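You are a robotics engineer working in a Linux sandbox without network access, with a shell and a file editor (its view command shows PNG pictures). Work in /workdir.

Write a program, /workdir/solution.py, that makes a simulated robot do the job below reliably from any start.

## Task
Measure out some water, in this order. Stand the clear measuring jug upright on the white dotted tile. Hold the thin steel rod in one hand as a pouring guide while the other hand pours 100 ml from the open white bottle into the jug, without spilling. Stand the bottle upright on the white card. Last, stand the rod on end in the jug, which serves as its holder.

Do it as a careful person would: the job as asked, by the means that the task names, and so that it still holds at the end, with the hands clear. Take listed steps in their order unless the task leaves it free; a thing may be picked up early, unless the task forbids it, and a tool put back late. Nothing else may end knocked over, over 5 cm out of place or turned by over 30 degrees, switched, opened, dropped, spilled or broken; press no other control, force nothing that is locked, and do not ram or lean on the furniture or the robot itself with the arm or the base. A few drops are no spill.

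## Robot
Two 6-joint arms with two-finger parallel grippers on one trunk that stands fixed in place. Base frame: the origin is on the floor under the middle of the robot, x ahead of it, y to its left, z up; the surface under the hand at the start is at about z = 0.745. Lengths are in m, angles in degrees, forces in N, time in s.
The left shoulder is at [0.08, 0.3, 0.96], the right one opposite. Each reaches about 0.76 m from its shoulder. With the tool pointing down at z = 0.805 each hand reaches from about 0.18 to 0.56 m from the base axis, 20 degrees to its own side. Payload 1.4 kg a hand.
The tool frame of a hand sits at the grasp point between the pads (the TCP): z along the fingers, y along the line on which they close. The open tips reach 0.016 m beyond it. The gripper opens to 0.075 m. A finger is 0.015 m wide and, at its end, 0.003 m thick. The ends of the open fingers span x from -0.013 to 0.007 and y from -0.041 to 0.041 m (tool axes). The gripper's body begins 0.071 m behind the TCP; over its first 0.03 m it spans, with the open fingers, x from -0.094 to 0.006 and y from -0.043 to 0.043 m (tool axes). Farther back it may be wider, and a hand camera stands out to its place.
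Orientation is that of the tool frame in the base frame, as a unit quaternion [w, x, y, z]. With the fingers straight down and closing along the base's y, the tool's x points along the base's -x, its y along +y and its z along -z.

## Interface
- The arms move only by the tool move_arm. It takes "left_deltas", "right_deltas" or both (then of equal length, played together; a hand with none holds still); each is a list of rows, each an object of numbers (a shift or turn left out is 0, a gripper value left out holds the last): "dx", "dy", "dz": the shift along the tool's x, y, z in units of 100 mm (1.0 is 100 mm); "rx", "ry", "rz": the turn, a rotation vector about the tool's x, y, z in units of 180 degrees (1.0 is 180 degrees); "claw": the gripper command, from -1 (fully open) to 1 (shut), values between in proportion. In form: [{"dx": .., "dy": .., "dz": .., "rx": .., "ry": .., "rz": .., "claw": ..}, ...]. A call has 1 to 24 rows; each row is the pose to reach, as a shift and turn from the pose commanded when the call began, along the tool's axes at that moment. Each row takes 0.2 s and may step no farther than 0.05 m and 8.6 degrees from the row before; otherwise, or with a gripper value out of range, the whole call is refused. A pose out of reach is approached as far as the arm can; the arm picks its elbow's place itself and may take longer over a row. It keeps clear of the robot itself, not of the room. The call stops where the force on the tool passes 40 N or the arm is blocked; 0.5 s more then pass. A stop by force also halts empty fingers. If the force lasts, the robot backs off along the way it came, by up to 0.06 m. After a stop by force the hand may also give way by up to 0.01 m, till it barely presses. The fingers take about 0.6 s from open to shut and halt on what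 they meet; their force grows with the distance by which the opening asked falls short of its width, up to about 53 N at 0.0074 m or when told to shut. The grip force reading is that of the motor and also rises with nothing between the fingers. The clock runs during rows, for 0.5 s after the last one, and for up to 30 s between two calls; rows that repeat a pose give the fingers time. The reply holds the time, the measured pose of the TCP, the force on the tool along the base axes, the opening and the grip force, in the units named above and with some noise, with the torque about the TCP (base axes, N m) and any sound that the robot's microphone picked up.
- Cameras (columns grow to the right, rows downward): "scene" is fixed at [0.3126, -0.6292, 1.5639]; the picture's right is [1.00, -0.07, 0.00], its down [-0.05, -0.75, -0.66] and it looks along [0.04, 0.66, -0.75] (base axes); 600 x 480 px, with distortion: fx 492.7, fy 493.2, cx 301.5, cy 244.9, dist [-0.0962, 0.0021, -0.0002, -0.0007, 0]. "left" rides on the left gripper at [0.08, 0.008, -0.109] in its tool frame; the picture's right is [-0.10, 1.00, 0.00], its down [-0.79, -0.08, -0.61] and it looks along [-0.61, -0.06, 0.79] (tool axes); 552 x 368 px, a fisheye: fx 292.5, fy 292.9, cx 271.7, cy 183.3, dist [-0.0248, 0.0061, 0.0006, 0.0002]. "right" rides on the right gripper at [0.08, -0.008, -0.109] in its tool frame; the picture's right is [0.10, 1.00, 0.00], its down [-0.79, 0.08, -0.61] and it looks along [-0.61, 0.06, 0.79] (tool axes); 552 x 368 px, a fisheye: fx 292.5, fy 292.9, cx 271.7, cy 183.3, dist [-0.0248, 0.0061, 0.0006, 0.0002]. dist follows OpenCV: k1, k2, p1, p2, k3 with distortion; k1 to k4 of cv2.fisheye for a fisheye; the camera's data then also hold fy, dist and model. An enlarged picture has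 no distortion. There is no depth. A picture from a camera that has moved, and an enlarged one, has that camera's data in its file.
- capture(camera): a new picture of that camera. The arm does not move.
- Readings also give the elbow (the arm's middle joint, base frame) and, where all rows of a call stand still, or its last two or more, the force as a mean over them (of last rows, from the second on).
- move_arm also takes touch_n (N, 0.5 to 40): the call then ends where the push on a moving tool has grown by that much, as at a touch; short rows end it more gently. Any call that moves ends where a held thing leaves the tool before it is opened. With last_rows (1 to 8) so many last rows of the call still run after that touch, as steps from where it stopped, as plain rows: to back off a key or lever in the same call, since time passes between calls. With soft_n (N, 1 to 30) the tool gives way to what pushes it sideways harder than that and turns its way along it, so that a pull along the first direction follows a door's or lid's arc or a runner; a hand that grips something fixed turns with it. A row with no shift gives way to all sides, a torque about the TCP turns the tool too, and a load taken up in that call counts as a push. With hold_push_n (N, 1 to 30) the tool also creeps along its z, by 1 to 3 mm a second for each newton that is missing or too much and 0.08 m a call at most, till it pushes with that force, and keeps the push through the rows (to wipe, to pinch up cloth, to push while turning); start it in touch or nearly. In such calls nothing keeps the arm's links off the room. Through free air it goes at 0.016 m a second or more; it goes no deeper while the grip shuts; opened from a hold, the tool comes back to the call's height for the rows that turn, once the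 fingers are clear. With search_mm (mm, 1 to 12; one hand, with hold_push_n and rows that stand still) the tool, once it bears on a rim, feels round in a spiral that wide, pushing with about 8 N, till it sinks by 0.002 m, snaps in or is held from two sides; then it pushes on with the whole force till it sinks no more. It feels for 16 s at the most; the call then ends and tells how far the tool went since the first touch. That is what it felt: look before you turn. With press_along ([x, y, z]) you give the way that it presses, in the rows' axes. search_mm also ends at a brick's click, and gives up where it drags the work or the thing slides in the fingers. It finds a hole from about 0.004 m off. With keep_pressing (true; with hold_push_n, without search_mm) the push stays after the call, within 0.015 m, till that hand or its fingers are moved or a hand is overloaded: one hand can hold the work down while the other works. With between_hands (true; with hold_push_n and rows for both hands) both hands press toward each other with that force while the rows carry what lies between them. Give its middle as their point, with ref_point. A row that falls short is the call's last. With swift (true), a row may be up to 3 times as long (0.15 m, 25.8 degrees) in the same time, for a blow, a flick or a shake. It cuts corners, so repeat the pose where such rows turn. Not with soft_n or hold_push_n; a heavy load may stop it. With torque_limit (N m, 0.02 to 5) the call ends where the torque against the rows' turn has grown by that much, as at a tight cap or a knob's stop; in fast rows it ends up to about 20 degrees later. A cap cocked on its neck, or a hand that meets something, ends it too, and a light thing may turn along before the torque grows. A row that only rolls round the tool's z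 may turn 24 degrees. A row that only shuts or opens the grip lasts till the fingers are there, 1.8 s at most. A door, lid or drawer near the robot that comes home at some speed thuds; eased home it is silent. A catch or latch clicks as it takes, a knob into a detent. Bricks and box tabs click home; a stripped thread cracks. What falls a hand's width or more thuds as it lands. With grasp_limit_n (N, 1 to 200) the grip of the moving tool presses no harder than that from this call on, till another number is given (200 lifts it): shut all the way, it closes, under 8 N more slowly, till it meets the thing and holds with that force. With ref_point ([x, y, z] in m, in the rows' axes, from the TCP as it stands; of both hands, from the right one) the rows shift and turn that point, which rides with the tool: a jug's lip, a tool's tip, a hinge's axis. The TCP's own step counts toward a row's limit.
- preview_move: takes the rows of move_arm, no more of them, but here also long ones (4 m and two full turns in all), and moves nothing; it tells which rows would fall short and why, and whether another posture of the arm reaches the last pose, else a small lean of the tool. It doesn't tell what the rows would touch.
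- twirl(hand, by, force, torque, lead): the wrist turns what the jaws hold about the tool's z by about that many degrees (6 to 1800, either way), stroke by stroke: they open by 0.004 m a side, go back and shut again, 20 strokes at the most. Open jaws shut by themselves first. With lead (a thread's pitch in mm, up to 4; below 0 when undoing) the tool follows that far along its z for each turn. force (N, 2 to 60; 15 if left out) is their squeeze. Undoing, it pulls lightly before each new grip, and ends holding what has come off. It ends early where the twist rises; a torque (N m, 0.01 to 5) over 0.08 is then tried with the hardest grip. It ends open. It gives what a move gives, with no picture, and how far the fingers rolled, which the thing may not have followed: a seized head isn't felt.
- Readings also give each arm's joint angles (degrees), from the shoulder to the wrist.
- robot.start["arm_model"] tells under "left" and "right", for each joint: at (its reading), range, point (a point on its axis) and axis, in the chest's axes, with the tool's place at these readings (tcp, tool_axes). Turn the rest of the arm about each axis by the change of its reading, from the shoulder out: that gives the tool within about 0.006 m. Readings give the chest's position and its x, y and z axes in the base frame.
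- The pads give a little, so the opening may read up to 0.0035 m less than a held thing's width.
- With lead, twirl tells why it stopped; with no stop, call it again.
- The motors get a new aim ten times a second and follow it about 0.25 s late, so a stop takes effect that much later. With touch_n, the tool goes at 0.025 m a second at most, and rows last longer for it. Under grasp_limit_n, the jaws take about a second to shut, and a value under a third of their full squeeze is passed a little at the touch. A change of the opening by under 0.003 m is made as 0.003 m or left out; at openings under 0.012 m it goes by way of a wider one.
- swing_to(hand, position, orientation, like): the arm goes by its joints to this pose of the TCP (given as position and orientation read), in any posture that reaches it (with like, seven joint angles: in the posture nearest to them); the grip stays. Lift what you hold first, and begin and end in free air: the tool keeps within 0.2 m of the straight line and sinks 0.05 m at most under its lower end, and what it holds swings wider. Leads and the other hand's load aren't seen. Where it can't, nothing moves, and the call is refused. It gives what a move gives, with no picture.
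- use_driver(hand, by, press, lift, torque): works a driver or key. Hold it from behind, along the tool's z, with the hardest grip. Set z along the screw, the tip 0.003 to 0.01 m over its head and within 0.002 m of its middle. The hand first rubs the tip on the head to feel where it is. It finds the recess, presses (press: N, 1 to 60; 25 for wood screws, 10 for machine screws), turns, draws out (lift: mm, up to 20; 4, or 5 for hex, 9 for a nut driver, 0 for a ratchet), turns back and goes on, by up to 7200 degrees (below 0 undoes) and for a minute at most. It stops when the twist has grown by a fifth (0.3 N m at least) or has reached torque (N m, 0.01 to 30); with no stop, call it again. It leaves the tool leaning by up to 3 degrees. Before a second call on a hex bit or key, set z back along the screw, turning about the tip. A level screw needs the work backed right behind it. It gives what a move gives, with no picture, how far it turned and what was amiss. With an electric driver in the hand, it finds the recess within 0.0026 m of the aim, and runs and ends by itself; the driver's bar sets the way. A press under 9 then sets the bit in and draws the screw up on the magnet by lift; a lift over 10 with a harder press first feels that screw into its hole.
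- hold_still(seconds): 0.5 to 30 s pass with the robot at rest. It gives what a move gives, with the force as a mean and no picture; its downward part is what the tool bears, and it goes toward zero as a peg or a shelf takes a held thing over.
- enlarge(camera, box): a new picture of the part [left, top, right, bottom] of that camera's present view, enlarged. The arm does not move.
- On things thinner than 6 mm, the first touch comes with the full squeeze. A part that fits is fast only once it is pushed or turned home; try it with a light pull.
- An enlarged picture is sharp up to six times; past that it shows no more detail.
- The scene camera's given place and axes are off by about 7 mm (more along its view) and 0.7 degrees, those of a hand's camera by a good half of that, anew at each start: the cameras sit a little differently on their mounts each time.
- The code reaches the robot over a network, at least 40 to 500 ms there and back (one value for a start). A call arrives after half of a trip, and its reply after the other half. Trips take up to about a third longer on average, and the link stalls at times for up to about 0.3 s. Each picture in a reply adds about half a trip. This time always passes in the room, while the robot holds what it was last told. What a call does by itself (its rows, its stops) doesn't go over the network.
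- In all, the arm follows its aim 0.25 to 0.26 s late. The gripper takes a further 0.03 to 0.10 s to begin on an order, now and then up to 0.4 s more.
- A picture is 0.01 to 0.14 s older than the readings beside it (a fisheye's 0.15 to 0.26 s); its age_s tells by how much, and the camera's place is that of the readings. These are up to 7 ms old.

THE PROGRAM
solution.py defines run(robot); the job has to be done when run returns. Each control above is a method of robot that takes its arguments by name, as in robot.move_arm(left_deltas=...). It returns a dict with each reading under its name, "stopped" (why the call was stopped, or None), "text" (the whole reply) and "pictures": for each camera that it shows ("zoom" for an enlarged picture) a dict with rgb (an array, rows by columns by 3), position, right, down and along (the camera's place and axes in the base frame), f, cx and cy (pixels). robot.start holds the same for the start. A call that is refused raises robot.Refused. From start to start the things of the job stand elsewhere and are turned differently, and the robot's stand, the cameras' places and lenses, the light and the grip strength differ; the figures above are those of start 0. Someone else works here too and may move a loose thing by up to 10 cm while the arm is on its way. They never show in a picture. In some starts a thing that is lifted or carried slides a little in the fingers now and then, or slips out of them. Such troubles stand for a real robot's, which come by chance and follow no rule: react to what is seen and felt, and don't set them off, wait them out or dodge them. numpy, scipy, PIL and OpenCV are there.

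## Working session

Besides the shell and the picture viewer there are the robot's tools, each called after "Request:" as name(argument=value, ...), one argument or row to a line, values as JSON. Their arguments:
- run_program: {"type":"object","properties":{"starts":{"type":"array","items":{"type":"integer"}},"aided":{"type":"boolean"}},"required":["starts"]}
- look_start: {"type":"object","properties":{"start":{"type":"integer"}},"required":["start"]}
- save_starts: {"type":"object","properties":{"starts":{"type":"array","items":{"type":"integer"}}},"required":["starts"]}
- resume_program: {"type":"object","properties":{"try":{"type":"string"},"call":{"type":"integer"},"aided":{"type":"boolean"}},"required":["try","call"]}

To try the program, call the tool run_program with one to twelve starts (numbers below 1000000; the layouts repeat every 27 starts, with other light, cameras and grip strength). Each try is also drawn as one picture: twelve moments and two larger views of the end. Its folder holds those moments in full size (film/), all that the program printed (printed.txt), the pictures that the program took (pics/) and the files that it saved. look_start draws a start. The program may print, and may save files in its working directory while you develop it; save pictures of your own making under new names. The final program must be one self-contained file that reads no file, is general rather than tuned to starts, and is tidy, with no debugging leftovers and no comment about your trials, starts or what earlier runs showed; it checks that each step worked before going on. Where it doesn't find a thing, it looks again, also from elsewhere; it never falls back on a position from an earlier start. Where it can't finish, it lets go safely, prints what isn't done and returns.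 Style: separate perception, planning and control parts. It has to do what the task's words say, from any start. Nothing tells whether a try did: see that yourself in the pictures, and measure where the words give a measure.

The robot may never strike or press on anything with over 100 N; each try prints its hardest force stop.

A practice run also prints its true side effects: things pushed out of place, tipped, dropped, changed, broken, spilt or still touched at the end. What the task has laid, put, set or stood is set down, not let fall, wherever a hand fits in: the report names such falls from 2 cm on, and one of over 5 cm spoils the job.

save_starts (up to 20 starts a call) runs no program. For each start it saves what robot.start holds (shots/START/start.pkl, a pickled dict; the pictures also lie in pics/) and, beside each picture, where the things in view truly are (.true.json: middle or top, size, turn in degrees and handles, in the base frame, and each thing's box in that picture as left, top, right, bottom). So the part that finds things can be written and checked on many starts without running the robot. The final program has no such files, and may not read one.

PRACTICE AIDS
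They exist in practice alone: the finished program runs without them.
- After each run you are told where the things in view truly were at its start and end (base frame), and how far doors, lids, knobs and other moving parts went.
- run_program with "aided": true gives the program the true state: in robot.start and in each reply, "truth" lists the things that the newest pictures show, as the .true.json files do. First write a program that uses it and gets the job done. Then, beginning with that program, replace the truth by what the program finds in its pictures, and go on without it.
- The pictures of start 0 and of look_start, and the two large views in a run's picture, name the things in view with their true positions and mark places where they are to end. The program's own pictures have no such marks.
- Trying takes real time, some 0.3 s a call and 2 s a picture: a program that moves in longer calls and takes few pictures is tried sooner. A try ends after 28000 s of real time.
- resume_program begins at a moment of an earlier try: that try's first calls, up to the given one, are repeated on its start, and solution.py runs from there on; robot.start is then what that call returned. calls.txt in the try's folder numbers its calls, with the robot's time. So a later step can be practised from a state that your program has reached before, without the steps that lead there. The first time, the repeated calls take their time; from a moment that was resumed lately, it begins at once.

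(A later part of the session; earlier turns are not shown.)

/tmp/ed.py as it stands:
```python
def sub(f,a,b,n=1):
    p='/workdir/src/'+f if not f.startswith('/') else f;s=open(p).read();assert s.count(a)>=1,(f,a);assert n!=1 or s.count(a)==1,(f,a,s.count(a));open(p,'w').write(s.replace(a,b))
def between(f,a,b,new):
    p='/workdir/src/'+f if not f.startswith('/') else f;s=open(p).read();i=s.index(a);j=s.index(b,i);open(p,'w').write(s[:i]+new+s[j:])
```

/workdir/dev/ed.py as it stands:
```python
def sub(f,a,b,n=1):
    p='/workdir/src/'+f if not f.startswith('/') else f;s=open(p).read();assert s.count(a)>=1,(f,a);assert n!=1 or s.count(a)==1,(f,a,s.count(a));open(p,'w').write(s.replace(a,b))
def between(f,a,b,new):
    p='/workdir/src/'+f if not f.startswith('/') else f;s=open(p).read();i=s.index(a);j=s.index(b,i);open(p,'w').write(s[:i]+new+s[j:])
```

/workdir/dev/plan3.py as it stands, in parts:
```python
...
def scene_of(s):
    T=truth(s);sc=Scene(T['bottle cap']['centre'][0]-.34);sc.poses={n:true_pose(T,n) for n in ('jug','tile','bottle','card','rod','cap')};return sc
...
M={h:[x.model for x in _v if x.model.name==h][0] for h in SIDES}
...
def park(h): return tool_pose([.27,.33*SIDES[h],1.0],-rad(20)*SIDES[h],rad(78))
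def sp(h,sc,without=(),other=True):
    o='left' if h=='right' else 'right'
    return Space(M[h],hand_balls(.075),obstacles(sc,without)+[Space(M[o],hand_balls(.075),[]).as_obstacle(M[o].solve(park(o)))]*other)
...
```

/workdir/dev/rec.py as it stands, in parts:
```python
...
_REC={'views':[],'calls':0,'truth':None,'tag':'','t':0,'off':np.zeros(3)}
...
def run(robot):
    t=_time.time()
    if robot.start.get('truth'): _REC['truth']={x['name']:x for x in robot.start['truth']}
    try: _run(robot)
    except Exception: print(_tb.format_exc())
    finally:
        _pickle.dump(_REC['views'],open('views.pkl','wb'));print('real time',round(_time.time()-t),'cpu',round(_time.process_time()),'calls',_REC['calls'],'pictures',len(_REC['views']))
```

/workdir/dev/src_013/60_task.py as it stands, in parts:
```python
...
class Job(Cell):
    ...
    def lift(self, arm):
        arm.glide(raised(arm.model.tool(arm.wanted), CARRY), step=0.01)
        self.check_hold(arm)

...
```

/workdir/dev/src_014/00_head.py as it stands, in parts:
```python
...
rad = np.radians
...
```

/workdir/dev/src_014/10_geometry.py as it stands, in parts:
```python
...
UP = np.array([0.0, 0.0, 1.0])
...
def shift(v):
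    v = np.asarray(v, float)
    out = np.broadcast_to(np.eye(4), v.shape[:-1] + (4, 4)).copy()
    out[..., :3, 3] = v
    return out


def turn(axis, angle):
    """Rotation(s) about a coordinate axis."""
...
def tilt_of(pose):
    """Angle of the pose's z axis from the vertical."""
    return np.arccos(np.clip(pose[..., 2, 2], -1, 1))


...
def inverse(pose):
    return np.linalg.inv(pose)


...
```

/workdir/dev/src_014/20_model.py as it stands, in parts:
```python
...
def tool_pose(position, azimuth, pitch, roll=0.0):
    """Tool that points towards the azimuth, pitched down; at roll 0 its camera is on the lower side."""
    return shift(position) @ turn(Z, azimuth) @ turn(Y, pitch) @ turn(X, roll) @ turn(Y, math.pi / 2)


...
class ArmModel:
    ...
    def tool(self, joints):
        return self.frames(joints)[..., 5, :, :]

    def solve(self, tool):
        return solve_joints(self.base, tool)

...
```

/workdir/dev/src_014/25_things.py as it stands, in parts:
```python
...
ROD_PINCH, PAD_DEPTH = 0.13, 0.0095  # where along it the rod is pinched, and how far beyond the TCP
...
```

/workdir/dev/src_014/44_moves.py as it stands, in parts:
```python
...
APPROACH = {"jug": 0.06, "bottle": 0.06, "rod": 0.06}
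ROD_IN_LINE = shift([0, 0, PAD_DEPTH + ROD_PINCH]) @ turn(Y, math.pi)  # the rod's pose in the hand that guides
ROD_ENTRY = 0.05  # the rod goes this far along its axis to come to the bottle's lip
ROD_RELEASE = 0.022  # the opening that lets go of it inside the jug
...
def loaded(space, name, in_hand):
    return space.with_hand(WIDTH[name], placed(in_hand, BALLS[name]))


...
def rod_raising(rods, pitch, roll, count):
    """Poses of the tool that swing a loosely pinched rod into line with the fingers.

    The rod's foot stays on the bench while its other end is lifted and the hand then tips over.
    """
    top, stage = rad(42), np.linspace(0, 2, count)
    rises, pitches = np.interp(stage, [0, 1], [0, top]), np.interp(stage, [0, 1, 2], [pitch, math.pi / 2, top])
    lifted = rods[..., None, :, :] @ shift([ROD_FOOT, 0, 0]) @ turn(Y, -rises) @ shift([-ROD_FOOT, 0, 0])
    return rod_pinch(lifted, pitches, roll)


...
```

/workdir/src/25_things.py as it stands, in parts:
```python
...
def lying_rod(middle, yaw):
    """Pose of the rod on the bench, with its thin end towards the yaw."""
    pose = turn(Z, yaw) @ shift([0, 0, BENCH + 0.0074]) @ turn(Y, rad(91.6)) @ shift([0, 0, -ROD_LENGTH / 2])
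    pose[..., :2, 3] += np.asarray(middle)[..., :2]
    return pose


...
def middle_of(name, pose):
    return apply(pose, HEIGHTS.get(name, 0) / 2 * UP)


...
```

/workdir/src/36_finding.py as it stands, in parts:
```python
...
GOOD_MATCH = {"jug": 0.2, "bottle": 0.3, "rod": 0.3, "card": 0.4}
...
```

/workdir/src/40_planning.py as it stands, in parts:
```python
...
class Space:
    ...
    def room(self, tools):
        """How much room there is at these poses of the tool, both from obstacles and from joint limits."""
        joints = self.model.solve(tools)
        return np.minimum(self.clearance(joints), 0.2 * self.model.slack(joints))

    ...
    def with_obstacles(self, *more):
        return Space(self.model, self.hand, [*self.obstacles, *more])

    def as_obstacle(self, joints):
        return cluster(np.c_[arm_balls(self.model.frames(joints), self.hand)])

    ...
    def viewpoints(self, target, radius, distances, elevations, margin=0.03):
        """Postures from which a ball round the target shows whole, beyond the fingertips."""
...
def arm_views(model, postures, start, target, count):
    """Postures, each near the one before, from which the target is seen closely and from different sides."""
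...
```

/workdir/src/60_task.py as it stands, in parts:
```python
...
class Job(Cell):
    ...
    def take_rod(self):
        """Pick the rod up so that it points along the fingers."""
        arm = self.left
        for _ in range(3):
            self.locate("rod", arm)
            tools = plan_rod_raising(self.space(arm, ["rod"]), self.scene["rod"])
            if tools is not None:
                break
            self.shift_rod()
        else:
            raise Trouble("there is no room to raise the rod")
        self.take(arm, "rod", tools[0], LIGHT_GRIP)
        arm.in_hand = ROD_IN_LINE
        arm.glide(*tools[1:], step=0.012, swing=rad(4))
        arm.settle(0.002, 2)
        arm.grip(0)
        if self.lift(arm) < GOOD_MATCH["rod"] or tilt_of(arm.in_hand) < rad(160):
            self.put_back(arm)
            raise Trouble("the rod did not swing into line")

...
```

```bash
cd /workdir/dev && python3 - <<'E'
from ed import *
sub('44_moves.py','''ROD_IN_LINE = shift([0, 0, PAD_DEPTH + ROD_PINCH]) @ turn(Y, math.pi)  # the rod's pose in the hand that guides
''','''# The hand that guides has the rod nearly in line with its fingers; the bend lets it reach farther with the rod upright.
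ROD_BEND = rad(float(os.environ.get("BEND", 15)))
ROD_IN_LINE = shift(PAD_DEPTH * UP) @ turn(Y, math.pi + ROD_BEND) @ shift(-ROD_PINCH * UP)
''')
sub('44_moves.py','''    top, stage = rad(42), np.linspace(0, 2, count)
    rises, pitches = np.interp(stage, [0, 1], [0, top]), np.interp(stage, [0, 1, 2], [pitch, math.pi / 2, top])
''','''    rise, slope = rad(42) + ROD_BEND * np.array([roll == 0, roll != 0])
    stage = np.linspace(0, 2, count)
    rises, pitches = np.interp(stage, [0, 1, 2], [0, rad(42), rise]), np.interp(stage, [0, 1, 2], [pitch, math.pi / 2, slope])
''')
E
cat > q9.py <<'E'
from plan3 import *
r=lying_rod([.4,.2],.3)
for roll in (0,math.pi):
    t=rod_raising(r,math.pi/2,roll,5)[-1];P=t@ROD_IN_LINE;print(P[:3,3],r[:3,3],np.degrees(tilt_of(P)))
E
python3 q9.py; (BEND=15 python3 plan4.py > /tmp/a.txt &  BEND=22 python3 plan4.py > /tmp/b.txt; wait); cat /tmp/a.txt /tmp/b.txt | sed 's/grasp#//; s/bearing //'
```

```text
[0.3239 0.1765 0.7486] [0.3284 0.1778 0.7545] 32.99999999999999
[0.3248 0.1768 0.7496] [0.3284 0.1778 0.7545] 48.0
0 l 0 25 dn n8 130 slant 34 entry 0.016 way 1 card 2.0 1 rest lean 11/11 gap 0.014 8.7s
1 l shift 0.12 0 25 dn n8 120 slant 42 entry 0.021 way 1 card 2.0 1 rest lean 11/11 gap 0.014 4.0s
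2 l 0 25 dn n8 130 slant 34 entry 0.016 way 2 card 2.0 1 rest lean 11/31 gap 0.014 2.0s
3 l shift 0.09 0 25 dn n8 150 slant 34 entry 0.022 way 1 card 1.9 1 rest lean 11/11 gap 0.014 3.6s
4 l shift 0.03 0 25 up n8 120 slant 26 entry 0.024 way 1 card 2.0 1 rest lean 11/11 gap 0.014 3.2s
5 l shift 0.03 0 25 dn n8 130 slant 34 entry 0.016 way 1 card 2.0 1 rest lean 11/11 gap 0.014 3.3s
6 l 0 25 dn n8 140 slant 42 entry 0.014 way 2 card 2.0 1 rest lean 11/31 gap 0.014 2.2s
7 l shift 0.02 0 25 dn n8 130 slant 42 entry 0.012 way 1 card 2.0 1 rest lean 11/41 gap 0.014 4.0s
8 l 0 25 dn n8 130 slant 34 entry 0.025 way 1 card 1.9 1 rest lean 11/31 gap 0.014 1.6s
9 l 0 25 dn n8 140 slant 34 entry 0.017 way 1 card 2.0 1 rest lean 11/11 gap 0.014 2.2s
10 l shift 0.01 0 25 dn n8 130 slant 34 entry 0.016 way 1 card 2.0 1 rest lean 11/11 gap 0.014 3.5s
11 l 0 25 dn n8 130 slant 34 entry 0.016 way 2 card 2.0 1 rest lean 11/21 gap 0.014 2.2s
12 l shift 0.07 0 25 up n8 160 slant 18 entry 0.011 way 2 card 2.0 1 rest lean 11/41 gap 0.014 3.8s
13 l shift 0.06 0 25 dn n8 140 slant 34 entry 0.018 way 2 card 2.0 1 rest lean 11/41 gap 0.014 3.8s
14 l 0 25 dn n8 150 slant 34 entry 0.016 way 1 card 1.9 1 rest lean 11/41 gap 0.014 3.4s
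15 l shift 0.19 0 25 dn n8 150 slant 34 entry 0.016 way 2 card 2.0 1 rest lean 11/11 gap 0.014 5.7s
16 l shift 0.04 0 25 up n8 120 slant 18 entry 0.010 way 1 card 2.0 1 rest lean 11/11 gap 0.014 5.4s
17 l 0 20 dn n8 120 slant 34 entry 0.017 way 1 card 2.0 2 rest lean 11/21 gap 0.014 1.8s
18 l shift 0.07 0 25 dn n8 120 slant 42 entry 0.014 way 1 card 2.0 1 rest lean 11/21 gap 0.014 4.7s
19 l 0 25 dn n8 140 slant 34 entry 0.017 way 1 card 2.0 1 rest lean 11/11 gap 0.014 2.6s
20 l shift 0.04 0 25 dn n8 130 slant 42 entry 0.026 way 1 card 2.0 1 rest lean 11/41 gap 0.014 6.3s
21 l 0 25 dn n6 130 slant 42 entry 0.026 way 1 card 2.0 1 rest lean 15/25 gap 0.021 2.6s
22 l 0 25 dn n8 150 slant 34 entry 0.016 way 1 card 2.0 1 rest lean 11/21 gap 0.014 4.9s
23 l 0 25 dn n8 130 slant 34 entry 0.016 way 1 card 1.9 1 rest lean 11/11 gap 0.014 2.6s
24 l shift 0.03 0 25 dn n8 130 slant 34 entry 0.011 way 2 card 2.0 1 rest lean 11/11 gap 0.014 5.9s
25 l shift 0.07 0 25 dn n8 130 slant 42 entry 0.026 way 1 card 2.0 1 rest lean 11/11 gap 0.014 5.4s
26 l 0 25 dn n8 120 slant 34 entry 0.013 way 1 card 2.0 1 rest lean 11/21 gap 0.014 2.7s
0 l 0 25 dn n8 130 slant 42 entry 0.011 way 1 card 2.0 1 rest lean 11/11 gap 0.020 9.3s
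1 l shift 0.09 0 25 dn n8 120 slant 42 entry 0.011 way 1 card 2.0 1 rest lean 19/49 gap 0.016 5.2s
2 l 0 25 dn n8 110 slant 42 entry 0.011 way 1 card 2.0 1 rest lean 11/11 gap 0.020 2.2s
3 l shift 0.05 0 25 dn n8 150 slant 42 entry 0.013 way 1 card 1.9 1 rest lean 11/41 gap 0.020 3.9s
4 l shift 0.02 0 25 up n8 120 slant 34 entry 0.017 way 1 card 2.0 1 rest lean 15/45 gap 0.015 4.0s
5 l shift 0.03 0 25 dn n8 140 slant 42 entry 0.015 way 1 card 2.0 1 rest lean 11/41 gap 0.020 3.7s
6 l 0 25 dn n8 130 slant 42 entry 0.016 way 1 card 2.0 1 rest lean 11/31 gap 0.020 3.9s
7 l 0 25 dn n8 120 slant 42 entry 0.026 way 1 card 2.0 1 rest lean 11/21 gap 0.020 3.0s
8 l 0 25 dn n8 130 slant 34 entry 0.015 way 1 card 1.9 1 rest lean 11/31 gap 0.020 1.8s
9 l 0 25 dn n8 150 slant 42 entry 0.013 way 1 card 2.0 1 rest lean 11/41 gap 0.020 2.5s
10 l shift 0.10 0 25 dn n8 150 slant 42 entry 0.009 way 2 card 2.0 1 rest lean 11/11 gap 0.020 3.6s
11 l 0 25 dn n8 110 slant 42 entry 0.011 way 1 card 2.0 1 rest lean 11/41 gap 0.020 2.1s
12 l 0 25 up n7 130 slant 26 entry 0.019 way 1 card 2.0 1 rest lean 11/41 gap 0.020 4.9s
13 l 0 25 dn n8 130 slant 42 entry 0.021 way 2 card 2.0 1 rest lean 11/31 gap 0.020 2.3s
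14 l 0 25 dn n8 150 slant 42 entry 0.014 way 1 card 1.9 1 rest lean 11/31 gap 0.020 5.3s
15 l shift 0.17 0 25 dn n8 150 slant 34 entry 0.015 way 2 card 2.0 1 rest lean 11/11 gap 0.020 5.6s
16 l 0 25 up n5 110 slant 26 entry 0.010 way 1 card 2.0 1 rest lean 11/11 gap 0.020 6.6s
17 l 0 20 dn n6 110 slant 42 entry 0.016 way 1 card 2.0 2 rest lean 11/21 gap 0.020 4.7s
18 l shift 0.07 0 25 dn n6 120 slant 42 entry 0.013 way 1 card 2.0 1 rest lean 11/11 gap 0.020 6.8s
19 l 0 25 dn n8 160 slant 42 entry 0.013 way 1 card 1.9 1 rest lean 11/31 gap 0.020 3.1s
20 l shift 0.04 0 25 dn n7 120 slant 42 entry 0.013 way 1 card 2.0 1 rest lean 11/21 gap 0.020 7.9s
21 l 5 35 up n6 130 slant 42 entry 0.016 way 1 card 1.2 1 rest lean 11/21 gap 0.020 14.0s
22 l 0 25 dn n8 120 slant 42 entry 0.013 way 1 card 2.0 1 rest lean 11/11 gap 0.020 3.9s
23 l 0 25 dn n8 140 slant 42 entry 0.013 way 1 card 1.9 1 rest lean 15/45 gap 0.021 2.7s
24 l shift 0.03 0 25 dn n8 130 slant 34 entry 0.015 way 2 card 2.0 1 rest lean 11/41 gap 0.020 5.1s
25 l 0 25 dn n8 130 slant 42 entry 0.021 way 1 card 2.0 1 rest lean 11/31 gap 0.020 5.4s
26 l 0 25 dn n8 130 slant 34 entry 0.015 way 1 card 2.0 1 rest lean 11/31 gap 0.020 2.0s
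```

```bash
cd /workdir/dev && python3 - <<'E'
from ed import *
sub('44_moves.py','ROD_BEND = rad(float(os.environ.get("BEND", 15)))','ROD_BEND = rad(15)')
sub('60_task.py','''        if self.lift(arm) < GOOD_MATCH["rod"] or tilt_of(arm.in_hand) < rad(160):''','''        if self.lift(arm) < 0.8 * GOOD_MATCH["rod"] or tilt_of(inverse(ROD_IN_LINE) @ arm.in_hand) > rad(20):''')
sub('/workdir/dev/rec.py',"'pictures',len(_REC['views']))","'pictures',len(_REC['views']),'MB',__import__('resource').getrusage(0).ru_maxrss//1024)")
E
cd .. && ./mk.sh && python3 - <<'E'
import sys;sys.path.insert(0,'/workdir/dev')
from plan3 import *
for s in (3,8):
    sc=scene_of(s);m=M['left'];T=tool_pose([0.27, 0.27, 1.08], -rad(35), rad(50));L=loaded(sp('left',sc),'rod',ROD_IN_LINE);print(np.degrees(m.solve(T)).round(),L.room(T),(T@ROD_IN_LINE)[:3,3])
    R=sp('right',sc,[],False).with_obstacles(L.as_obstacle(m.solve(T)));tg=middle_of('rod',T@ROD_IN_LINE)
    P=R.viewpoints(tg,.085,(.22,.45),rad((0,30)));print(len(P),[ (M['right'].tool(p)@M['right'].mount)[:3,3]-tg for p in arm_views(M['right'],P,M['right'].solve(park('right')),tg,2)])
E
free -m
```

```text
[  5. -31. 109.  70. -24.  32.] 0.05384651810042645 [0.32   0.235  0.9549]
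414 [array([ 0.0232, -0.2019,  0.0978]), array([-0.1368, -0.1738,  0.0988])]
[  5. -31. 109.  70. -24.  32.] 0.05384651810042645 [0.32   0.235  0.9549]
594 [array([-0.048 , -0.1994,  0.1176]), array([-0.2072, -0.0812,  0.0979])]
               total        used        free      shared  buff/cache   available
Mem:            3984         386        3383          13         443        3597
Swap:              0           0           0
```

Request:
run_program(
  starts=[29,30,32,34,36,38,44,48],
  aided=true,
)

```text
start 29: the program ran to its end; ended at 950 s after 468 calls; force stops 0; side effects: jug tipped; picture: runs/019_start29/film.png
truly, at the start (base frame, m): measuring jug middle [0.693, 0.128, 0.817], turned -102.0 degrees; calibration tile middle [0.419, -0.056, 0.753], turned -33.0 degrees; extension bar middle [0.493, 0.323, 0.754], turned 129.0 degrees; water bottle middle [0.37, -0.209, 0.839], turned -85.0 degrees; index card middle [0.63, -0.234, 0.746], turned 92.0 degrees; bottle cap middle [0.68, 0.32, 0.753], turned 0.0 degrees
truly, at the end (base frame, m): measuring jug middle [0.476, 0.033, 0.801], turned 119.0 degrees; calibration tile middle [0.418, -0.057, 0.753], turned -33.0 degrees; extension bar middle [0.493, 0.323, 0.754], turned 129.0 degrees; water bottle middle [0.37, -0.209, 0.839], turned -85.0 degrees; index card middle [0.63, -0.234, 0.746], turned 92.0 degrees
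truly, parts that move: left wall cupboard door turns from 0 (shut) to 108 (open) degrees: 0 at the start, 0 to 0 on the way, 0 at the end; right wall cupboard door turns from 0 (shut) to 108 (open) degrees: 0 at the start, 0 to 0 on the way, 0 at the end
1.  -1.8] err [ 2. -5.  7.] yaw 176/167 tilt 4.3/2
[126 t215 v60] grip left (0.035,) 0.0346 0.0 [-0.4, 0.5, 5.9]
[137 t239 v66] find jug 6 0.17 err [-129.  -41.   15.] yaw 0/122 tilt 0.0/94
[149 t262 v70] find jug 4 0.15 err [-90. 383.  15.] yaw 0/122 tilt 0.0/94
[170 t311 v78] find jug 8 0.16 err [ 186. -369.   15.] yaw 0/122 tilt 0.0/94
[207 t391 v92] find jug 12 0.19 err [ -76. -173.   15.] yaw 0/122 tilt 0.0/94
Trouble in standing the jug on the tile: the jug is not to be seen.
[221 t415 v96] find jug 4 0.19 err [ 318. -320.   15.] yaw 0/122 tilt 0.0/94
[250 t478 v106] find jug 8 0.20 err [-119. -145.   15.] yaw 0/122 tilt 0.0/94
[282 t558 v118] find jug 12 0.23 err [ -45. -444.   15.] yaw 0/122 tilt 0.0/94
[282 t558 v118]   turn err [ -47. -451.   15.] yaw -30/122 tilt 0.0/94
[291 t577 v124] find jug 6 0.06 err [ -12. -362.   15.] yaw 0/122 tilt 0.0/94
[304 t604 v128] find jug 4 0.19 err [ -68. -299.   15.] yaw 0/122 tilt 0.0/94
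[328 t663 v136] find jug 8 0.14 err [ 332. -320.   15.] yaw 0/122 tilt 0.0/94
[360 t741 v148] find jug 12 0.21 err [-75.  60.  15.] yaw 0/122 tilt 0.0/94
[360 t741 v148]   turn err [-101.   67.   15.] yaw 148/122 tilt 0.0/94
[371 t768 v154] find jug 6 0.11 err [ 9. -6. 16.] yaw 0/119 tilt 0.0/94
[385 t802 v158] find jug 4 0.23 err [ -98. -179.   16.] yaw 0/119 tilt 0.0/94
[385 t802 v158]   turn err [-120. -191.   16.] yaw -121/119 tilt 0.0/94
[394 t813 v164] find jug 6 0.09 err [ -94. -148.   16.] yaw 0/119 tilt 0.0/94
[406 t836 v168] find jug 4 0.17 err [ 321. -333.   16.] yaw 0/119 tilt 0.0/94
[429 t886 v176] find jug 8 0.24 err [ 323. -332.   16.] yaw 0/119 tilt 0.0/94
[429 t886 v176]   turn err [ 323. -334.   16.] yaw -9/119 tilt 0.0/94
[438 t900 v182] find jug 6 0.18 err [ 321. -214.   16.] yaw 0/119 tilt 0.0/94
Trouble in standing the jug on the tile: the jug is not where it seemed to be.
[452 t925 v186] find jug 4 0.22 err [ -78. -191.   16.] yaw 0/119 tilt 0.0/94
[452 t925 v186]   turn err [ -86. -204.   16.] yaw -66/119 tilt 0.0/94
Trouble in standing the jug on the tile: neither hand can take the jug to the tile.
Trouble in standing the jug on the tile: neither hand can take the jug to the tile.
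Trouble in standing the jug on the tile: neither hand can take the jug to the tile.
Not done: standing the jug on the tile.
Not done: pouring the water along the rod.
Not done: standing the bottle on the card.
Not done: standing the rod in the jug.
The jug holds about 0 ml.
real time 1314 cpu 80 calls 468 pictures 187 MB 468

start 30: the program ran to its end; ended at 1047 s after 660 calls; force stops 0; side effects: none; picture: runs/019_start30/film.png
truly, at the start (base frame, m): measuring jug middle [0.463, 0.044, 0.817], turned 127.0 degrees; calibration tile middle [0.258, -0.081, 0.753], turned 99.0 degrees; extension bar middle [0.26, 0.28, 0.754], turned 164.0 degrees; water bottle middle [0.389, -0.218, 0.839], turned 91.0 degrees; index card middle [0.533, -0.201, 0.746], turned -76.0 degrees; bottle cap middle [0.53, 0.32, 0.753], turned 0.0 degrees
truly, at the end (base frame, m): measuring jug middle [0.262, -0.08, 0.833], turned 121.0 degrees; calibration tile middle [0.258, -0.081, 0.753], turned 99.0 degrees; extension bar middle [0.236, -0.086, 0.84], turned 162.0 degrees; water bottle middle [0.54, -0.198, 0.841], turned 97.0 degrees; index card middle [0.536, -0.2, 0.746], turned -77.0 degrees; bottle cap middle [0.53, 0.32, 0.753], turned 0.0 degrees
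truly, parts that move: right wall cupboard door turns from 0 (shut) to 108 (open) degrees: 0 at the start, 0 to 0 on the way, 0 at the end; left wall cupboard door turns from 0 (shut) to 108 (open) degrees: 0 at the start, 0 to 0 on the way, 0 at the end
ut of reach, approached as far as the arm can: row 18 (row 18: the arm would meet the other arm; short by 0.005 m and 1.0 degrees)
Trouble in standing the bottle on the card: move_arm: right hand out of reach, approached as far as the arm can: row 18 (row 18: the arm would meet the other arm; short by 0.005 m and 1.0 degrees).
[532 t828 v212] grip left (0,) 0.0099 59.6 [0.7, -0.5, -1.4]
[539 t839 v216] find card 4 0.54 err [-1.  3.  1.] yaw 104/-77 tilt 0.0/0
[545 t848 v220] find bottle 4 0.55 err [-1.  3.  0.] yaw 120/97 tilt 0.0/0
[546 t850 v220] grip right (0.075,) 0.075 0.1 [-2.5, -1.8, 0.3]
[548 t855 v221] find bottle 1 0.33 err [-8. -2.  0.] yaw 120/97 tilt 0.0/0
[548 t855 v221] still there bottle True
[553 t863 v221] grip right (0, 200) 0.0666 59.7 [0.4, 0.6, 2.5]
[555 t864 v222] in hand bottle 0.33 change [-1.4  0.2 -2.1] [-0.1 -2.1  0.3] err [-3.  2.  3.] yaw 120/97 tilt 0.4/3
[555 t864 v222] == done take_bottle
[557 t866 v223] in hand bottle 0.34 change [ 0.6  0.2 -0.9] [-0.2  0.6  0.4] err [-4.  1.  2.] yaw 120/97 tilt 2.0/4
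[566 t878 v223] grip right (0.075,) 0.075 0.1 [0.0, 0.0, -0.2]
[573 t888 v227] find bottle 4 0.63 err [-1.  1.  0.] yaw 120/97 tilt 0.0/0
[580 t903 v231] find card 4 0.53 err [-1.  3.  1.] yaw 104/-77 tilt 0.0/0
[580 t903 v231] == done stand_bottle
[581 t903 v231]   [stop] move_arm: left hand out of reach, approached as far as the arm can: row 2 (row 2: the arm would meet the other arm; short by 0.027 m and 6.0 degrees)
Trouble in standing the rod in the jug: move_arm: left hand out of reach, approached as far as the arm can: row 2 (row 2: the arm would meet the other arm; short by 0.027 m and 6.0 degrees).
[582 t907 v231] grip left (0,) 0.0099 60.1 [-1.2, 0.7, -0.8]
[595 t935 v237] find jug 6 0.43 err [-2. -1.  1.] yaw 123/121 tilt 0.0/0
[595 t935 v237]   turn err [-2. -1.  1.] yaw 123/121 tilt 0.0/0
[597 t943 v237] rod rest [21. 11.]
[606 t955 v242] in hand rod 0.42 change [-7.1  0.3  0.7] [-0.1 -1.9  0. ] err [-2. -0. -0.] yaw 171/171 tilt 22.4/69
[614 t969 v242] grip left (0.022,) 0.0219 0.1 [0.2, -1.2, 2.8]
[625 t995 v246] rod in jug 0.27 err [33. -4. -9.] yaw 152/162 tilt 34.7/78
[634 t1014 v250] rod in jug 0.29 err [-1. -2. -2.] yaw 163/162 tilt 14.3/78
Trouble in standing the rod in the jug: the rod is not to be seen in the jug.
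[643 t1031 v254] rod in jug 0.33 err [-3.  1. -1.] yaw 163/162 tilt 13.4/78
[643 t1031 v254] == done stand_rod
The jug holds about 97 ml.
real time 2026 cpu 108 calls 655 pictures 255 MB 472

start 32: the program ran to its end; ended at 826 s after 530 calls; force stops 0; side effects: none; picture: runs/019_start32/film.png
truly, at the start (base frame, m): measuring jug middle [0.588, 0.061, 0.817], turned 9.0 degrees; calibration tile middle [0.335, -0.047, 0.753], turned 39.0 degrees; extension bar middle [0.393, 0.294, 0.754], turned 0.0 degrees; water bottle middle [0.475, -0.201, 0.839], turned 2.0 degrees; index card middle [0.594, -0.19, 0.746], turned -50.0 degrees; bottle cap middle [0.58, 0.32, 0.753], turned 0.0 degrees
truly, at the end (base frame, m): measuring jug middle [0.35, -0.048, 0.833], turned 9.0 degrees; calibration tile middle [0.335, -0.047, 0.753], turned 39.0 degrees; extension bar middle [0.298, -0.055, 0.839], turned -168.0 degrees; water bottle middle [0.598, -0.188, 0.841], turned 57.0 degrees; index card middle [0.597, -0.187, 0.746], turned -50.0 degrees; bottle cap middle [0.58, 0.32, 0.753], turned 0.0 degrees
truly, parts that move: right wall cupboard door turns from 0 (shut) to 108 (open) degrees: 0 at the start, 0 to 0 on the way, 0 at the end
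'89.3/0.007']
[380 t585 v160] level tilt 88.1 90.2 ml ['89.3/0.008', '88.7/0.007', '88.3/0.007', '93.4/0.005']
[390 t599 v164] level tilt 88.2 95.1 ml ['94.9/0.007', '94.2/0.008', '93.6/0.007', '93.5/0.006']
[400 t612 v168] level tilt 88.5 98.1 ml ['94.7/0.008', '97.3/0.006', '96.9/0.008', '96.7/0.008']
[408 t624 v172] level tilt 88.5 96.9 ml ['96.1/0.007', '95.5/0.007', '95.9/0.006', '95.4/0.008']
[408 t624 v172] == done dose
[413 t636 v173] in hand bottle 0.30 change [-1.6  1.2  2. ] [-0.1 -1.8  0.2] err [-2. -3.  3.] yaw 120/63 tilt 3.3/3
[421 t647 v173] grip right (0.075,) 0.0751 0.1 [-6.1, 0.7, 2.6]
[427 t660 v175]   [stop] move_arm: right hand out of reach, approached as far as the arm can: row 1 (row 1: the arm would meet the other arm; short by 0.006 m and 1.0 degrees)
Trouble in standing the bottle on the card: move_arm: right hand out of reach, approached as far as the arm can: row 1 (row 1: the arm would meet the other arm; short by 0.006 m and 1.0 degrees).
[428 t663 v175] grip left (0,) 0.0104 55.6 [0.9, -0.6, -2.9]
[436 t679 v179] find card 4 0.55 err [-1.  1.  1.] yaw 130/-50 tilt 0.0/0
[442 t689 v183] find bottle 4 0.66 err [ 1. -2.  0.] yaw 120/58 tilt 0.0/0
[443 t691 v183] grip right (0.075,) 0.0751 0.1 [-4.8, -1.5, -1.3]
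[445 t697 v184] find bottle 1 0.44 err [-3. -1.  0.] yaw 120/58 tilt 0.0/0
[445 t697 v184] still there bottle True
[450 t704 v184] grip right (0, 200) 0.065 56.0 [-3.0, -0.3, 1.6]
[452 t705 v185] in hand bottle 0.30 change [-0.9  0.8 -1.4] [-0.3 -1.4  0.7] err [-2. -3.  3.] yaw 120/58 tilt 2.2/3
[452 t705 v185] == done take_bottle
[454 t707 v186] in hand bottle 0.30 change [-0.4  0.2  0.4] [-0.  -0.3  0.1] err [-2. -1.  3.] yaw 120/57 tilt 3.2/5
[462 t718 v186] grip right (0.075,) 0.0751 0.1 [-0.7, -0.3, 0.9]
[469 t728 v190] find bottle 4 0.60 err [-0. -2.  0.] yaw 120/57 tilt 0.0/0
[475 t736 v194] find card 4 0.57 err [-1. -2.  1.] yaw 129/-50 tilt 0.0/0
[475 t736 v194] == done stand_bottle
[485 t751 v200] find jug 6 0.45 err [-3.  2.  0.] yaw 10/10 tilt 0.0/0
[485 t751 v200]   turn err [-3.  1.  0.] yaw 7/10 tilt 0.0/0
[487 t760 v200] rod rest [41. 11.]
[497 t780 v205] in hand rod 0.41 change [-1.   0.1 -2.2] [-0.  -0.3  0. ] err [-3. -0.  1.] yaw -179/-180 tilt 40.0/54
[509 t799 v205] grip left (0.022,) 0.0223 0.1 [-0.1, 0.8, 2.2]
[517 t810 v209] rod in jug 0.42 err [-1. -0. -2.] yaw -165/-168 tilt 18.1/74
[517 t810 v209] == done stand_rod
The jug holds about 97 ml.
real time 1850 cpu 80 calls 529 pictures 210 MB 477

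start 34: the program ran to its end; ended at 205 s after 108 calls; force stops 0; side effects: none; picture: runs/019_start34/film.png
truly, at the start (base frame, m): measuring jug middle [0.587, 0.063, 0.817], turned 154.0 degrees; calibration tile middle [0.382, -0.091, 0.753], turned -145.0 degrees; extension bar middle [0.332, 0.235, 0.754], turned -43.0 degrees; water bottle middle [0.393, -0.286, 0.839], turned -82.0 degrees; index card middle [0.549, -0.257, 0.746], turned 87.0 degrees; bottle cap middle [0.58, 0.27, 0.753], turned 0.0 degrees
truly, at the end (base frame, m): measuring jug middle [0.587, 0.063, 0.817], turned 154.0 degrees; calibration tile middle [0.382, -0.091, 0.753], turned -145.0 degrees; extension bar middle [0.332, 0.235, 0.754], turned -43.0 degrees; water bottle middle [0.393, -0.286, 0.839], turned -82.0 degrees; index card middle [0.549, -0.257, 0.746], turned 87.0 degrees; bottle cap middle [0.58, 0.27, 0.753], turned 0.0 degrees
[88 t150 v47] calibrate 19 1.4 0.7
[88 t150 v47] tile [-0.0027 -0.0063  0.    ] err [0. 0. 8.] yaw -145/-145 tilt 0.0/0
[88 t150 v47] find bottle 26 0.60 err [ 1. -1.  0.] yaw 0/-82 tilt 0.0/0
[88 t150 v47] find card 26 0.77 err [ 0. -1.  1.] yaw 87/87 tilt 0.0/0
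[88 t150 v47] find rod 26 0.41 err [-1. -4. -2.] yaw -46/-43 tilt 91.6/0
[88 t150 v47] find jug 26 0.33 err [27. -7.  1.] yaw 0/154 tilt 0.0/0
[88 t150 v47]   turn err [ 26. -11.   1.] yaw -13/154 tilt 0.0/0
[88 t150 v47] == done get_bearings
Trouble in standing the jug on the tile: neither hand can take the jug to the tile.
Trouble in standing the jug on the tile: neither hand can take the jug to the tile.
Trouble in standing the jug on the tile: neither hand can take the jug to the tile.
Trouble in standing the jug on the tile: neither hand can take the jug to the tile.
Trouble in standing the jug on the tile: neither hand can take the jug to the tile.
Not done: standing the jug on the tile.
Not done: pouring the water along the rod.
Not done: standing the bottle on the card.
Not done: standing the rod in the jug.
The jug holds about 0 ml.
real time 271 cpu 28 calls 108 pictures 48 MB 465

start 36: the program ran to its end; ended at 431 s after 269 calls; force stops 0; side effects: calibration tile on the floor; calibration tile was pushed out of place; picture: runs/019_start36/film.png
truly, at the start (base frame, m): measuring jug middle [0.648, -0.09, 0.817], turned -78.0 degrees; calibration tile middle [0.36, -0.026, 0.753], turned 110.0 degrees; extension bar middle [0.478, 0.246, 0.754], turned -95.0 degrees; water bottle middle [0.362, -0.214, 0.839], turned 63.0 degrees; index card middle [0.514, -0.217, 0.746], turned 96.0 degrees; bottle cap middle [0.63, 0.27, 0.753], turned 0.0 degrees
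truly, at the end (base frame, m): measuring jug middle [0.412, -0.085, 0.817], turned -22.0 degrees; calibration tile middle [0.436, -0.012, 0.008], turned 90.0 degrees; extension bar middle [0.478, 0.246, 0.754], turned -95.0 degrees; water bottle middle [0.362, -0.214, 0.839], turned 63.0 degrees; index card middle [0.514, -0.217, 0.746], turned 96.0 degrees; bottle cap middle [0.63, 0.27, 0.753], turned 0.0 degrees
truly, parts that move: right wall cupboard door turns from 0 (shut) to 108 (open) degrees: 0 at the start, 0 to 0 on the way, 0 at the end
arings
[96 t145 v53] find jug 6 0.39 err [12. 14.  1.] yaw 0/-78 tilt 0.0/0
[96 t145 v53]   turn err [0. 0. 1.] yaw -80/-78 tilt 0.0/0
[98 t153 v53] grip left (0.035,) 0.0351 0.1 [-3.1, 6.0, 0.4]
[100 t157 v54] find jug 1 0.38 err [15.  8.  1.] yaw 0/-78 tilt 0.0/0
[100 t157 v54] still there jug True
[105 t164 v54] grip left (0, 200) 0.0078 57.1 [-6.2, 4.0, 0.4]
[107 t166 v55] in hand jug 0.29 change [ 3.2  2.8 -5.7] [0.6 3.3 1.7] err [ 4. -2.  0.] yaw -81/-69 tilt 6.5/2
  [sound] 108 ['heard: thud, thud']
Trouble in standing the jug on the tile: the tile is not to be seen.
[135 t209 v68] grip left (0,) 0.002 56.9 [2.2, -1.5, -2.3]
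[136 t211 v68] grip left (0.035,) 0.0351 0.1 [1.2, -2.8, -2.4]
[150 t236 v74] find jug 6 0.29 err [13. 16.  1.] yaw 0/-78 tilt 0.0/0
[150 t236 v74]   turn err [0. 2. 1.] yaw -85/-78 tilt 0.0/0
[160 t251 v80] find jug 6 0.42 err [-2. -0.  1.] yaw -85/-78 tilt 0.0/0
[160 t251 v80]   turn err [-0. -0.  1.] yaw -79/-78 tilt 0.0/0
[162 t255 v80] grip left (0.035,) 0.0351 0.1 [3.6, -0.4, -1.4]
[164 t259 v81] find jug 1 0.35 err [0. 3. 1.] yaw -79/-78 tilt 0.0/0
[164 t259 v81] still there jug True
[167 t264 v81] grip left (0, 200) 0.0047 57.2 [-1.9, 2.9, 0.6]
[169 t266 v82] in hand jug 0.36 change [-2.8  3.5  3.1] [ 0.1 -0.3  3.7] err [ 2. -1. -0.] yaw -82/-81 tilt 2.4/3
Trouble in standing the jug on the tile: the tile is not to be seen.
[193 t311 v92] grip left (0,) 0.0047 56.8 [-2.0, 2.3, -2.4]
[196 t313 v92]   [stop] move_arm: right hand out of reach, approached as far as the arm can: row 21 (row 21: the arm would meet the other arm; short by 0.006 m and 1.0 degrees)
Trouble in standing the jug on the tile: move_arm: right hand out of reach, approached as far as the arm can: row 21 (row 21: the arm would meet the other arm; short by 0.006 m and 1.0 degrees).
[197 t321 v92] grip left (0,) 0.0047 56.9 [-2.7, 5.2, -3.0]
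Trouble in standing the jug on the tile: the tile is not to be seen.
[225 t369 v104] grip left (0,) 0.0047 56.9 [-0.9, 2.5, -2.1]
Trouble in standing the jug on the tile: the tile is not to be seen.
[246 t399 v112] grip left (0,) 0.0047 57.6 [0.3, 0.2, -0.8]
[249 t403 v112] grip left (0,) 0.0047 57.8 [-0.8, 1.6, -2.3]
[260 t418 v112] grip left (0.035,) 0.0355 0.0 [-3.4, 5.0, -0.9]
Not done: standing the jug on the tile.
Not done: pouring the water along the rod.
Not done: standing the bottle on the card.
Not done: standing the rod in the jug.
The jug holds about 0 ml.
real time 620 cpu 51 calls 268 pictures 113 MB 487

start 38: the program ran to its end; ended at 851 s after 541 calls; force stops 0; side effects: none; picture: runs/019_start38/film.png
truly, at the start (base frame, m): measuring jug middle [0.667, 0.204, 0.817], turned -177.0 degrees; calibration tile middle [0.421, -0.087, 0.753], turned 154.0 degrees; extension bar middle [0.385, 0.166, 0.754], turned -114.0 degrees; water bottle middle [0.377, -0.24, 0.839], turned -69.0 degrees; index card middle [0.609, -0.232, 0.746], turned -99.0 degrees; bottle cap middle [0.68, 0.32, 0.753], turned 0.0 degrees
truly, at the end (base frame, m): measuring jug middle [0.405, -0.088, 0.833], turned 151.0 degrees; calibration tile middle [0.421, -0.087, 0.753], turned 154.0 degrees; extension bar middle [0.387, -0.087, 0.838], turned 159.0 degrees; water bottle middle [0.613, -0.232, 0.841], turned -46.0 degrees; index card middle [0.611, -0.23, 0.746], turned -99.0 degrees
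truly, parts that move: right wall cupboard door turns from 0 (shut) to 108 (open) degrees: 0 at the start, 0 to 0 on the way, 0 at the end
5', '-4.4/0.101', '-7.2/0.069', '-4.6/0.160', '7.8/0.131', '7.5/0.151', '18.1/0.235', '22.5/0.133', '12.3/0.042', '10.8/0.013']
[339 t547 v145] level tilt 90.7 47.6 ml ['32.6/0.334', '62.4/0.385', '42.6/0.017', '42.8/0.015', '45.3/0.018', '48.0/0.024']
[356 t570 v153] level tilt 92.6 70.7 ml ['63.3/0.035', '67.6/0.038', '67.3/0.021', '65.1/0.051', '67.7/0.014', '65.9/0.013', '66.5/0.012', '68.2/0.012']
[373 t593 v161] level tilt 93.8 88.7 ml ['84.0/0.138', '86.3/0.053', '86.3/0.037', '89.5/0.042', '85.2/0.013', '85.0/0.013', '84.3/0.014', '85.3/0.012']
[383 t606 v165] level tilt 90.8 90.2 ml ['86.8/0.013', '86.5/0.012', '85.5/0.011', '87.5/0.013']
[393 t620 v169] level tilt 91.0 91.5 ml ['87.8/0.013', '87.9/0.013', '86.1/0.010', '88.3/0.010']
[403 t634 v173] level tilt 91.2 91.8 ml ['89.9/0.010', '87.6/0.011', '86.8/0.012', '88.7/0.012']
[413 t647 v177] level tilt 91.4 93.3 ml ['90.6/0.012', '90.0/0.012', '89.3/0.010', '89.1/0.013']
[423 t661 v181] level tilt 91.6 95.1 ml ['91.8/0.010', '91.6/0.010', '91.4/0.015', '89.7/0.012']
[433 t675 v185] level tilt 91.9 95.9 ml ['91.9/0.010', '91.4/0.012', '93.9/0.014', '92.7/0.013']
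[443 t688 v189] level tilt 92.1 98.6 ml ['95.3/0.010', '95.4/0.013', '94.6/0.012', '93.7/0.011']
[451 t699 v193] level tilt 92.1 99.4 ml ['96.9/0.013', '95.6/0.013', '95.3/0.011', '95.9/0.013']
[451 t699 v193] == done dose
[456 t711 v194] in hand bottle 0.23 change [0.  0.6 0.2] [-0.   0.2  0.1] err [-0. -1.  2.] yaw 111/-47 tilt 3.1/3
[463 t722 v194] grip right (0.075,) 0.0749 0.0 [0.6, 0.0, 0.1]
[470 t730 v198] find bottle 4 0.46 err [0. 1. 0.] yaw 112/-46 tilt 0.0/0
[476 t738 v202] find card 4 0.56 err [ 0. -1.  1.] yaw 81/-99 tilt 0.0/0
[476 t738 v202] == done stand_bottle
[486 t755 v208] find jug 6 0.27 err [-0. -1.  1.] yaw 150/151 tilt 0.0/0
[486 t755 v208]   turn err [-0. -1.  1.] yaw 148/151 tilt 0.0/0
[487 t760 v208] rod rest [21. 11.]
[496 t774 v213] in hand rod 0.37 change [0.9 0.5 2.3] [-0.3  0.3  0.1] err [ 2. -1. -1.] yaw 161/159 tilt 19.9/112
[504 t789 v213] grip left (0.022,) 0.0224 0.0 [-0.5, 1.3, 0.9]
[512 t803 v217] rod in jug 0.30 err [-17.  -8.   1.] yaw 137/159 tilt 12.1/109
[519 t817 v221] rod in jug 0.29 err [ 0. -2. -1.] yaw 157/159 tilt 17.2/109
Trouble in standing the rod in the jug: the rod is not to be seen in the jug.
[529 t835 v225] rod in jug 0.38 err [-14. -19.  -5.] yaw 131/159 tilt 28.0/109
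[529 t835 v225] == done stand_rod
The jug holds about 99 ml.
real time 1774 cpu 92 calls 541 pictures 226 MB 480

start 44: the program ran to its end; ended at 194 s after 112 calls; force stops 0; side effects: none; picture: runs/019_start44/film.png
truly, at the start (base frame, m): measuring jug middle [0.631, 0.007, 0.817], turned 166.0 degrees; calibration tile middle [0.418, -0.125, 0.753], turned -36.0 degrees; extension bar middle [0.422, 0.126, 0.754], turned 87.0 degrees; water bottle middle [0.379, -0.283, 0.839], turned -42.0 degrees; index card middle [0.555, -0.164, 0.746], turned 112.0 degrees; bottle cap middle [0.63, 0.27, 0.753], turned 0.0 degrees
truly, at the end (base frame, m): measuring jug middle [0.631, 0.007, 0.817], turned 166.0 degrees; calibration tile middle [0.418, -0.125, 0.753], turned -36.0 degrees; extension bar middle [0.422, 0.126, 0.754], turned 87.0 degrees; water bottle middle [0.379, -0.282, 0.839], turned -42.0 degrees; index card middle [0.555, -0.164, 0.746], turned 112.0 degrees; bottle cap middle [0.63, 0.27, 0.753], turned 0.0 degrees
[92 t142 v49] calibrate 19 1.3 0.8
[92 t142 v49] tile [0.0055 0.0044 0.    ] err [0. 0. 8.] yaw -35/-36 tilt 0.0/0
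[92 t142 v49] find bottle 26 0.55 err [ 1. -0.  0.] yaw 0/-42 tilt 0.0/0
[92 t142 v49] find card 26 0.82 err [-0.  2.  1.] yaw 112/112 tilt 0.0/0
[92 t142 v49] find rod 26 0.42 err [-11.  -1.  -2.] yaw 89/87 tilt 91.6/0
[92 t142 v49] find jug 26 0.29 err [24. -2.  1.] yaw 0/166 tilt 0.0/0
[92 t142 v49]   turn err [24. -2.  1.] yaw 2/166 tilt 0.0/0
[92 t142 v49] == done get_bearings
Trouble in standing the jug on the tile: neither hand can take the jug to the tile.
Trouble in standing the jug on the tile: neither hand can take the jug to the tile.
Trouble in standing the jug on the tile: neither hand can take the jug to the tile.
Trouble in standing the jug on the tile: neither hand can take the jug to the tile.
Trouble in standing the jug on the tile: neither hand can take the jug to the tile.
Not done: standing the jug on the tile.
Not done: pouring the water along the rod.
Not done: standing the bottle on the card.
Not done: standing the rod in the jug.
The jug holds about 0 ml.
real time 251 cpu 28 calls 112 pictures 50 MB 474

start 48: the program ran to its end; ended at 234 s after 157 calls; force stops 0; side effects: calibration tile was pushed out of place; picture: runs/019_start48/film.png
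truly, at the start (base frame, m): measuring jug middle [0.608, 0.089, 0.817], turned -48.0 degrees; calibration tile middle [0.475, -0.135, 0.753], turned 113.0 degrees; extension bar middle [0.459, 0.247, 0.754], turned 80.0 degrees; water bottle middle [0.5, -0.282, 0.839], turned -161.0 degrees; index card middle [0.656, -0.222, 0.746], turned -47.0 degrees; bottle cap middle [0.63, 0.27, 0.753], turned 0.0 degrees
truly, at the end (base frame, m): measuring jug middle [0.515, 0.111, 0.817], turned 5.0 degrees; calibration tile middle [0.48, -0.191, 0.753], turned 104.0 degrees; extension bar middle [0.459, 0.247, 0.754], turned 80.0 degrees; water bottle middle [0.5, -0.282, 0.839], turned -161.0 degrees; index card middle [0.656, -0.222, 0.746], turned -47.0 degrees; bottle cap middle [0.63, 0.27, 0.753], turned 0.0 degrees
[87 t109 v47] calibrate 20 1.4 0.8
[87 t109 v47] tile [0.0013 0.0026 0.    ] err [0. 0. 8.] yaw 113/113 tilt 0.0/0
[87 t109 v47] find bottle 26 0.60 err [-1.  0.  0.] yaw 0/-161 tilt 0.0/0
[87 t109 v47] find card 26 0.81 err [-1. -1.  1.] yaw 133/-47 tilt 0.0/0
[87 t109 v47] find rod 26 0.34 err [ 1. -1. -2.] yaw 80/80 tilt 91.6/0
[87 t109 v47] find jug 26 0.30 err [4. 8. 1.] yaw 0/-48 tilt 0.0/0
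[87 t109 v47]   turn err [-1. -3.  1.] yaw -48/-48 tilt 0.0/0
[87 t109 v47] == done get_bearings
[97 t141 v53] find jug 6 0.22 err [ 6. -7. -0.] yaw 0/-52 tilt 0.0/0
[97 t141 v53]   turn err [-16.   5.  -0.] yaw 122/-52 tilt 0.0/0
[106 t155 v59] find jug 6 0.49 err [-17.  25.   1.] yaw 122/-53 tilt 0.0/0
[106 t155 v59]   turn err [-1.  2.  1.] yaw -54/-53 tilt 0.0/0
[108 t159 v59] grip left (0.035,) 0.0352 0.0 [-2.8, 4.4, -0.5]
[111 t167 v60] find jug 1 0.42 err [ 4. 12.  1.] yaw 0/-53 tilt 0.0/0
[111 t167 v60] still there jug True
[119 t178 v60] grip left (0, 200) 0.0081 56.2 [2.6, -0.1, 1.3]
[121 t180 v61] in hand jug 0.29 change [-0.2 -2.3 -4. ] [2.  0.6 0. ] err [-2. -4.  1.] yaw -56/-62 tilt 4.3/4
[125 t187 v63] tile [0.0013 0.0026 0.    ] err [1. 0. 8.] yaw 104/104 tilt 0.0/0
Trouble in standing the jug on the tile: the tile has been moved.
[127 t191 v63] grip left (0,) 0.0081 55.6 [-2.1, 4.4, -1.2]
Trouble in standing the jug on the tile: there is no way to carry the jug to its place.
[129 t193 v63] grip left (0,) 0.0081 56.1 [-2.0, 4.1, -1.0]
Trouble in standing the jug on the tile: there is no way to carry the jug to its place.
[131 t196 v63] grip left (0,) 0.0081 55.8 [-3.1, 5.0, -2.0]
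Trouble in standing the jug on the tile: there is no way to carry the jug to its place.
[133 t198 v63] grip left (0,) 0.0081 55.8 [-2.5, 4.3, -1.3]
Trouble in standing the jug on the tile: there is no way to carry the jug to its place.
[135 t201 v63] grip left (0,) 0.0081 56.1 [-2.2, 5.0, -1.5]
[138 t204 v63] grip left (0,) 0.0081 55.8 [-2.6, 3.7, -1.2]
[149 t221 v63] grip left (0.035,) 0.0352 0.1 [-0.7, 0.3, 2.9]
Not done: standing the jug on the tile.
Not done: pouring the water along the rod.
Not done: standing the bottle on the card.
Not done: standing the rod in the jug.
The jug holds about 0 ml.
real time 318 cpu 29 calls 157 pictures 64 MB 466
```

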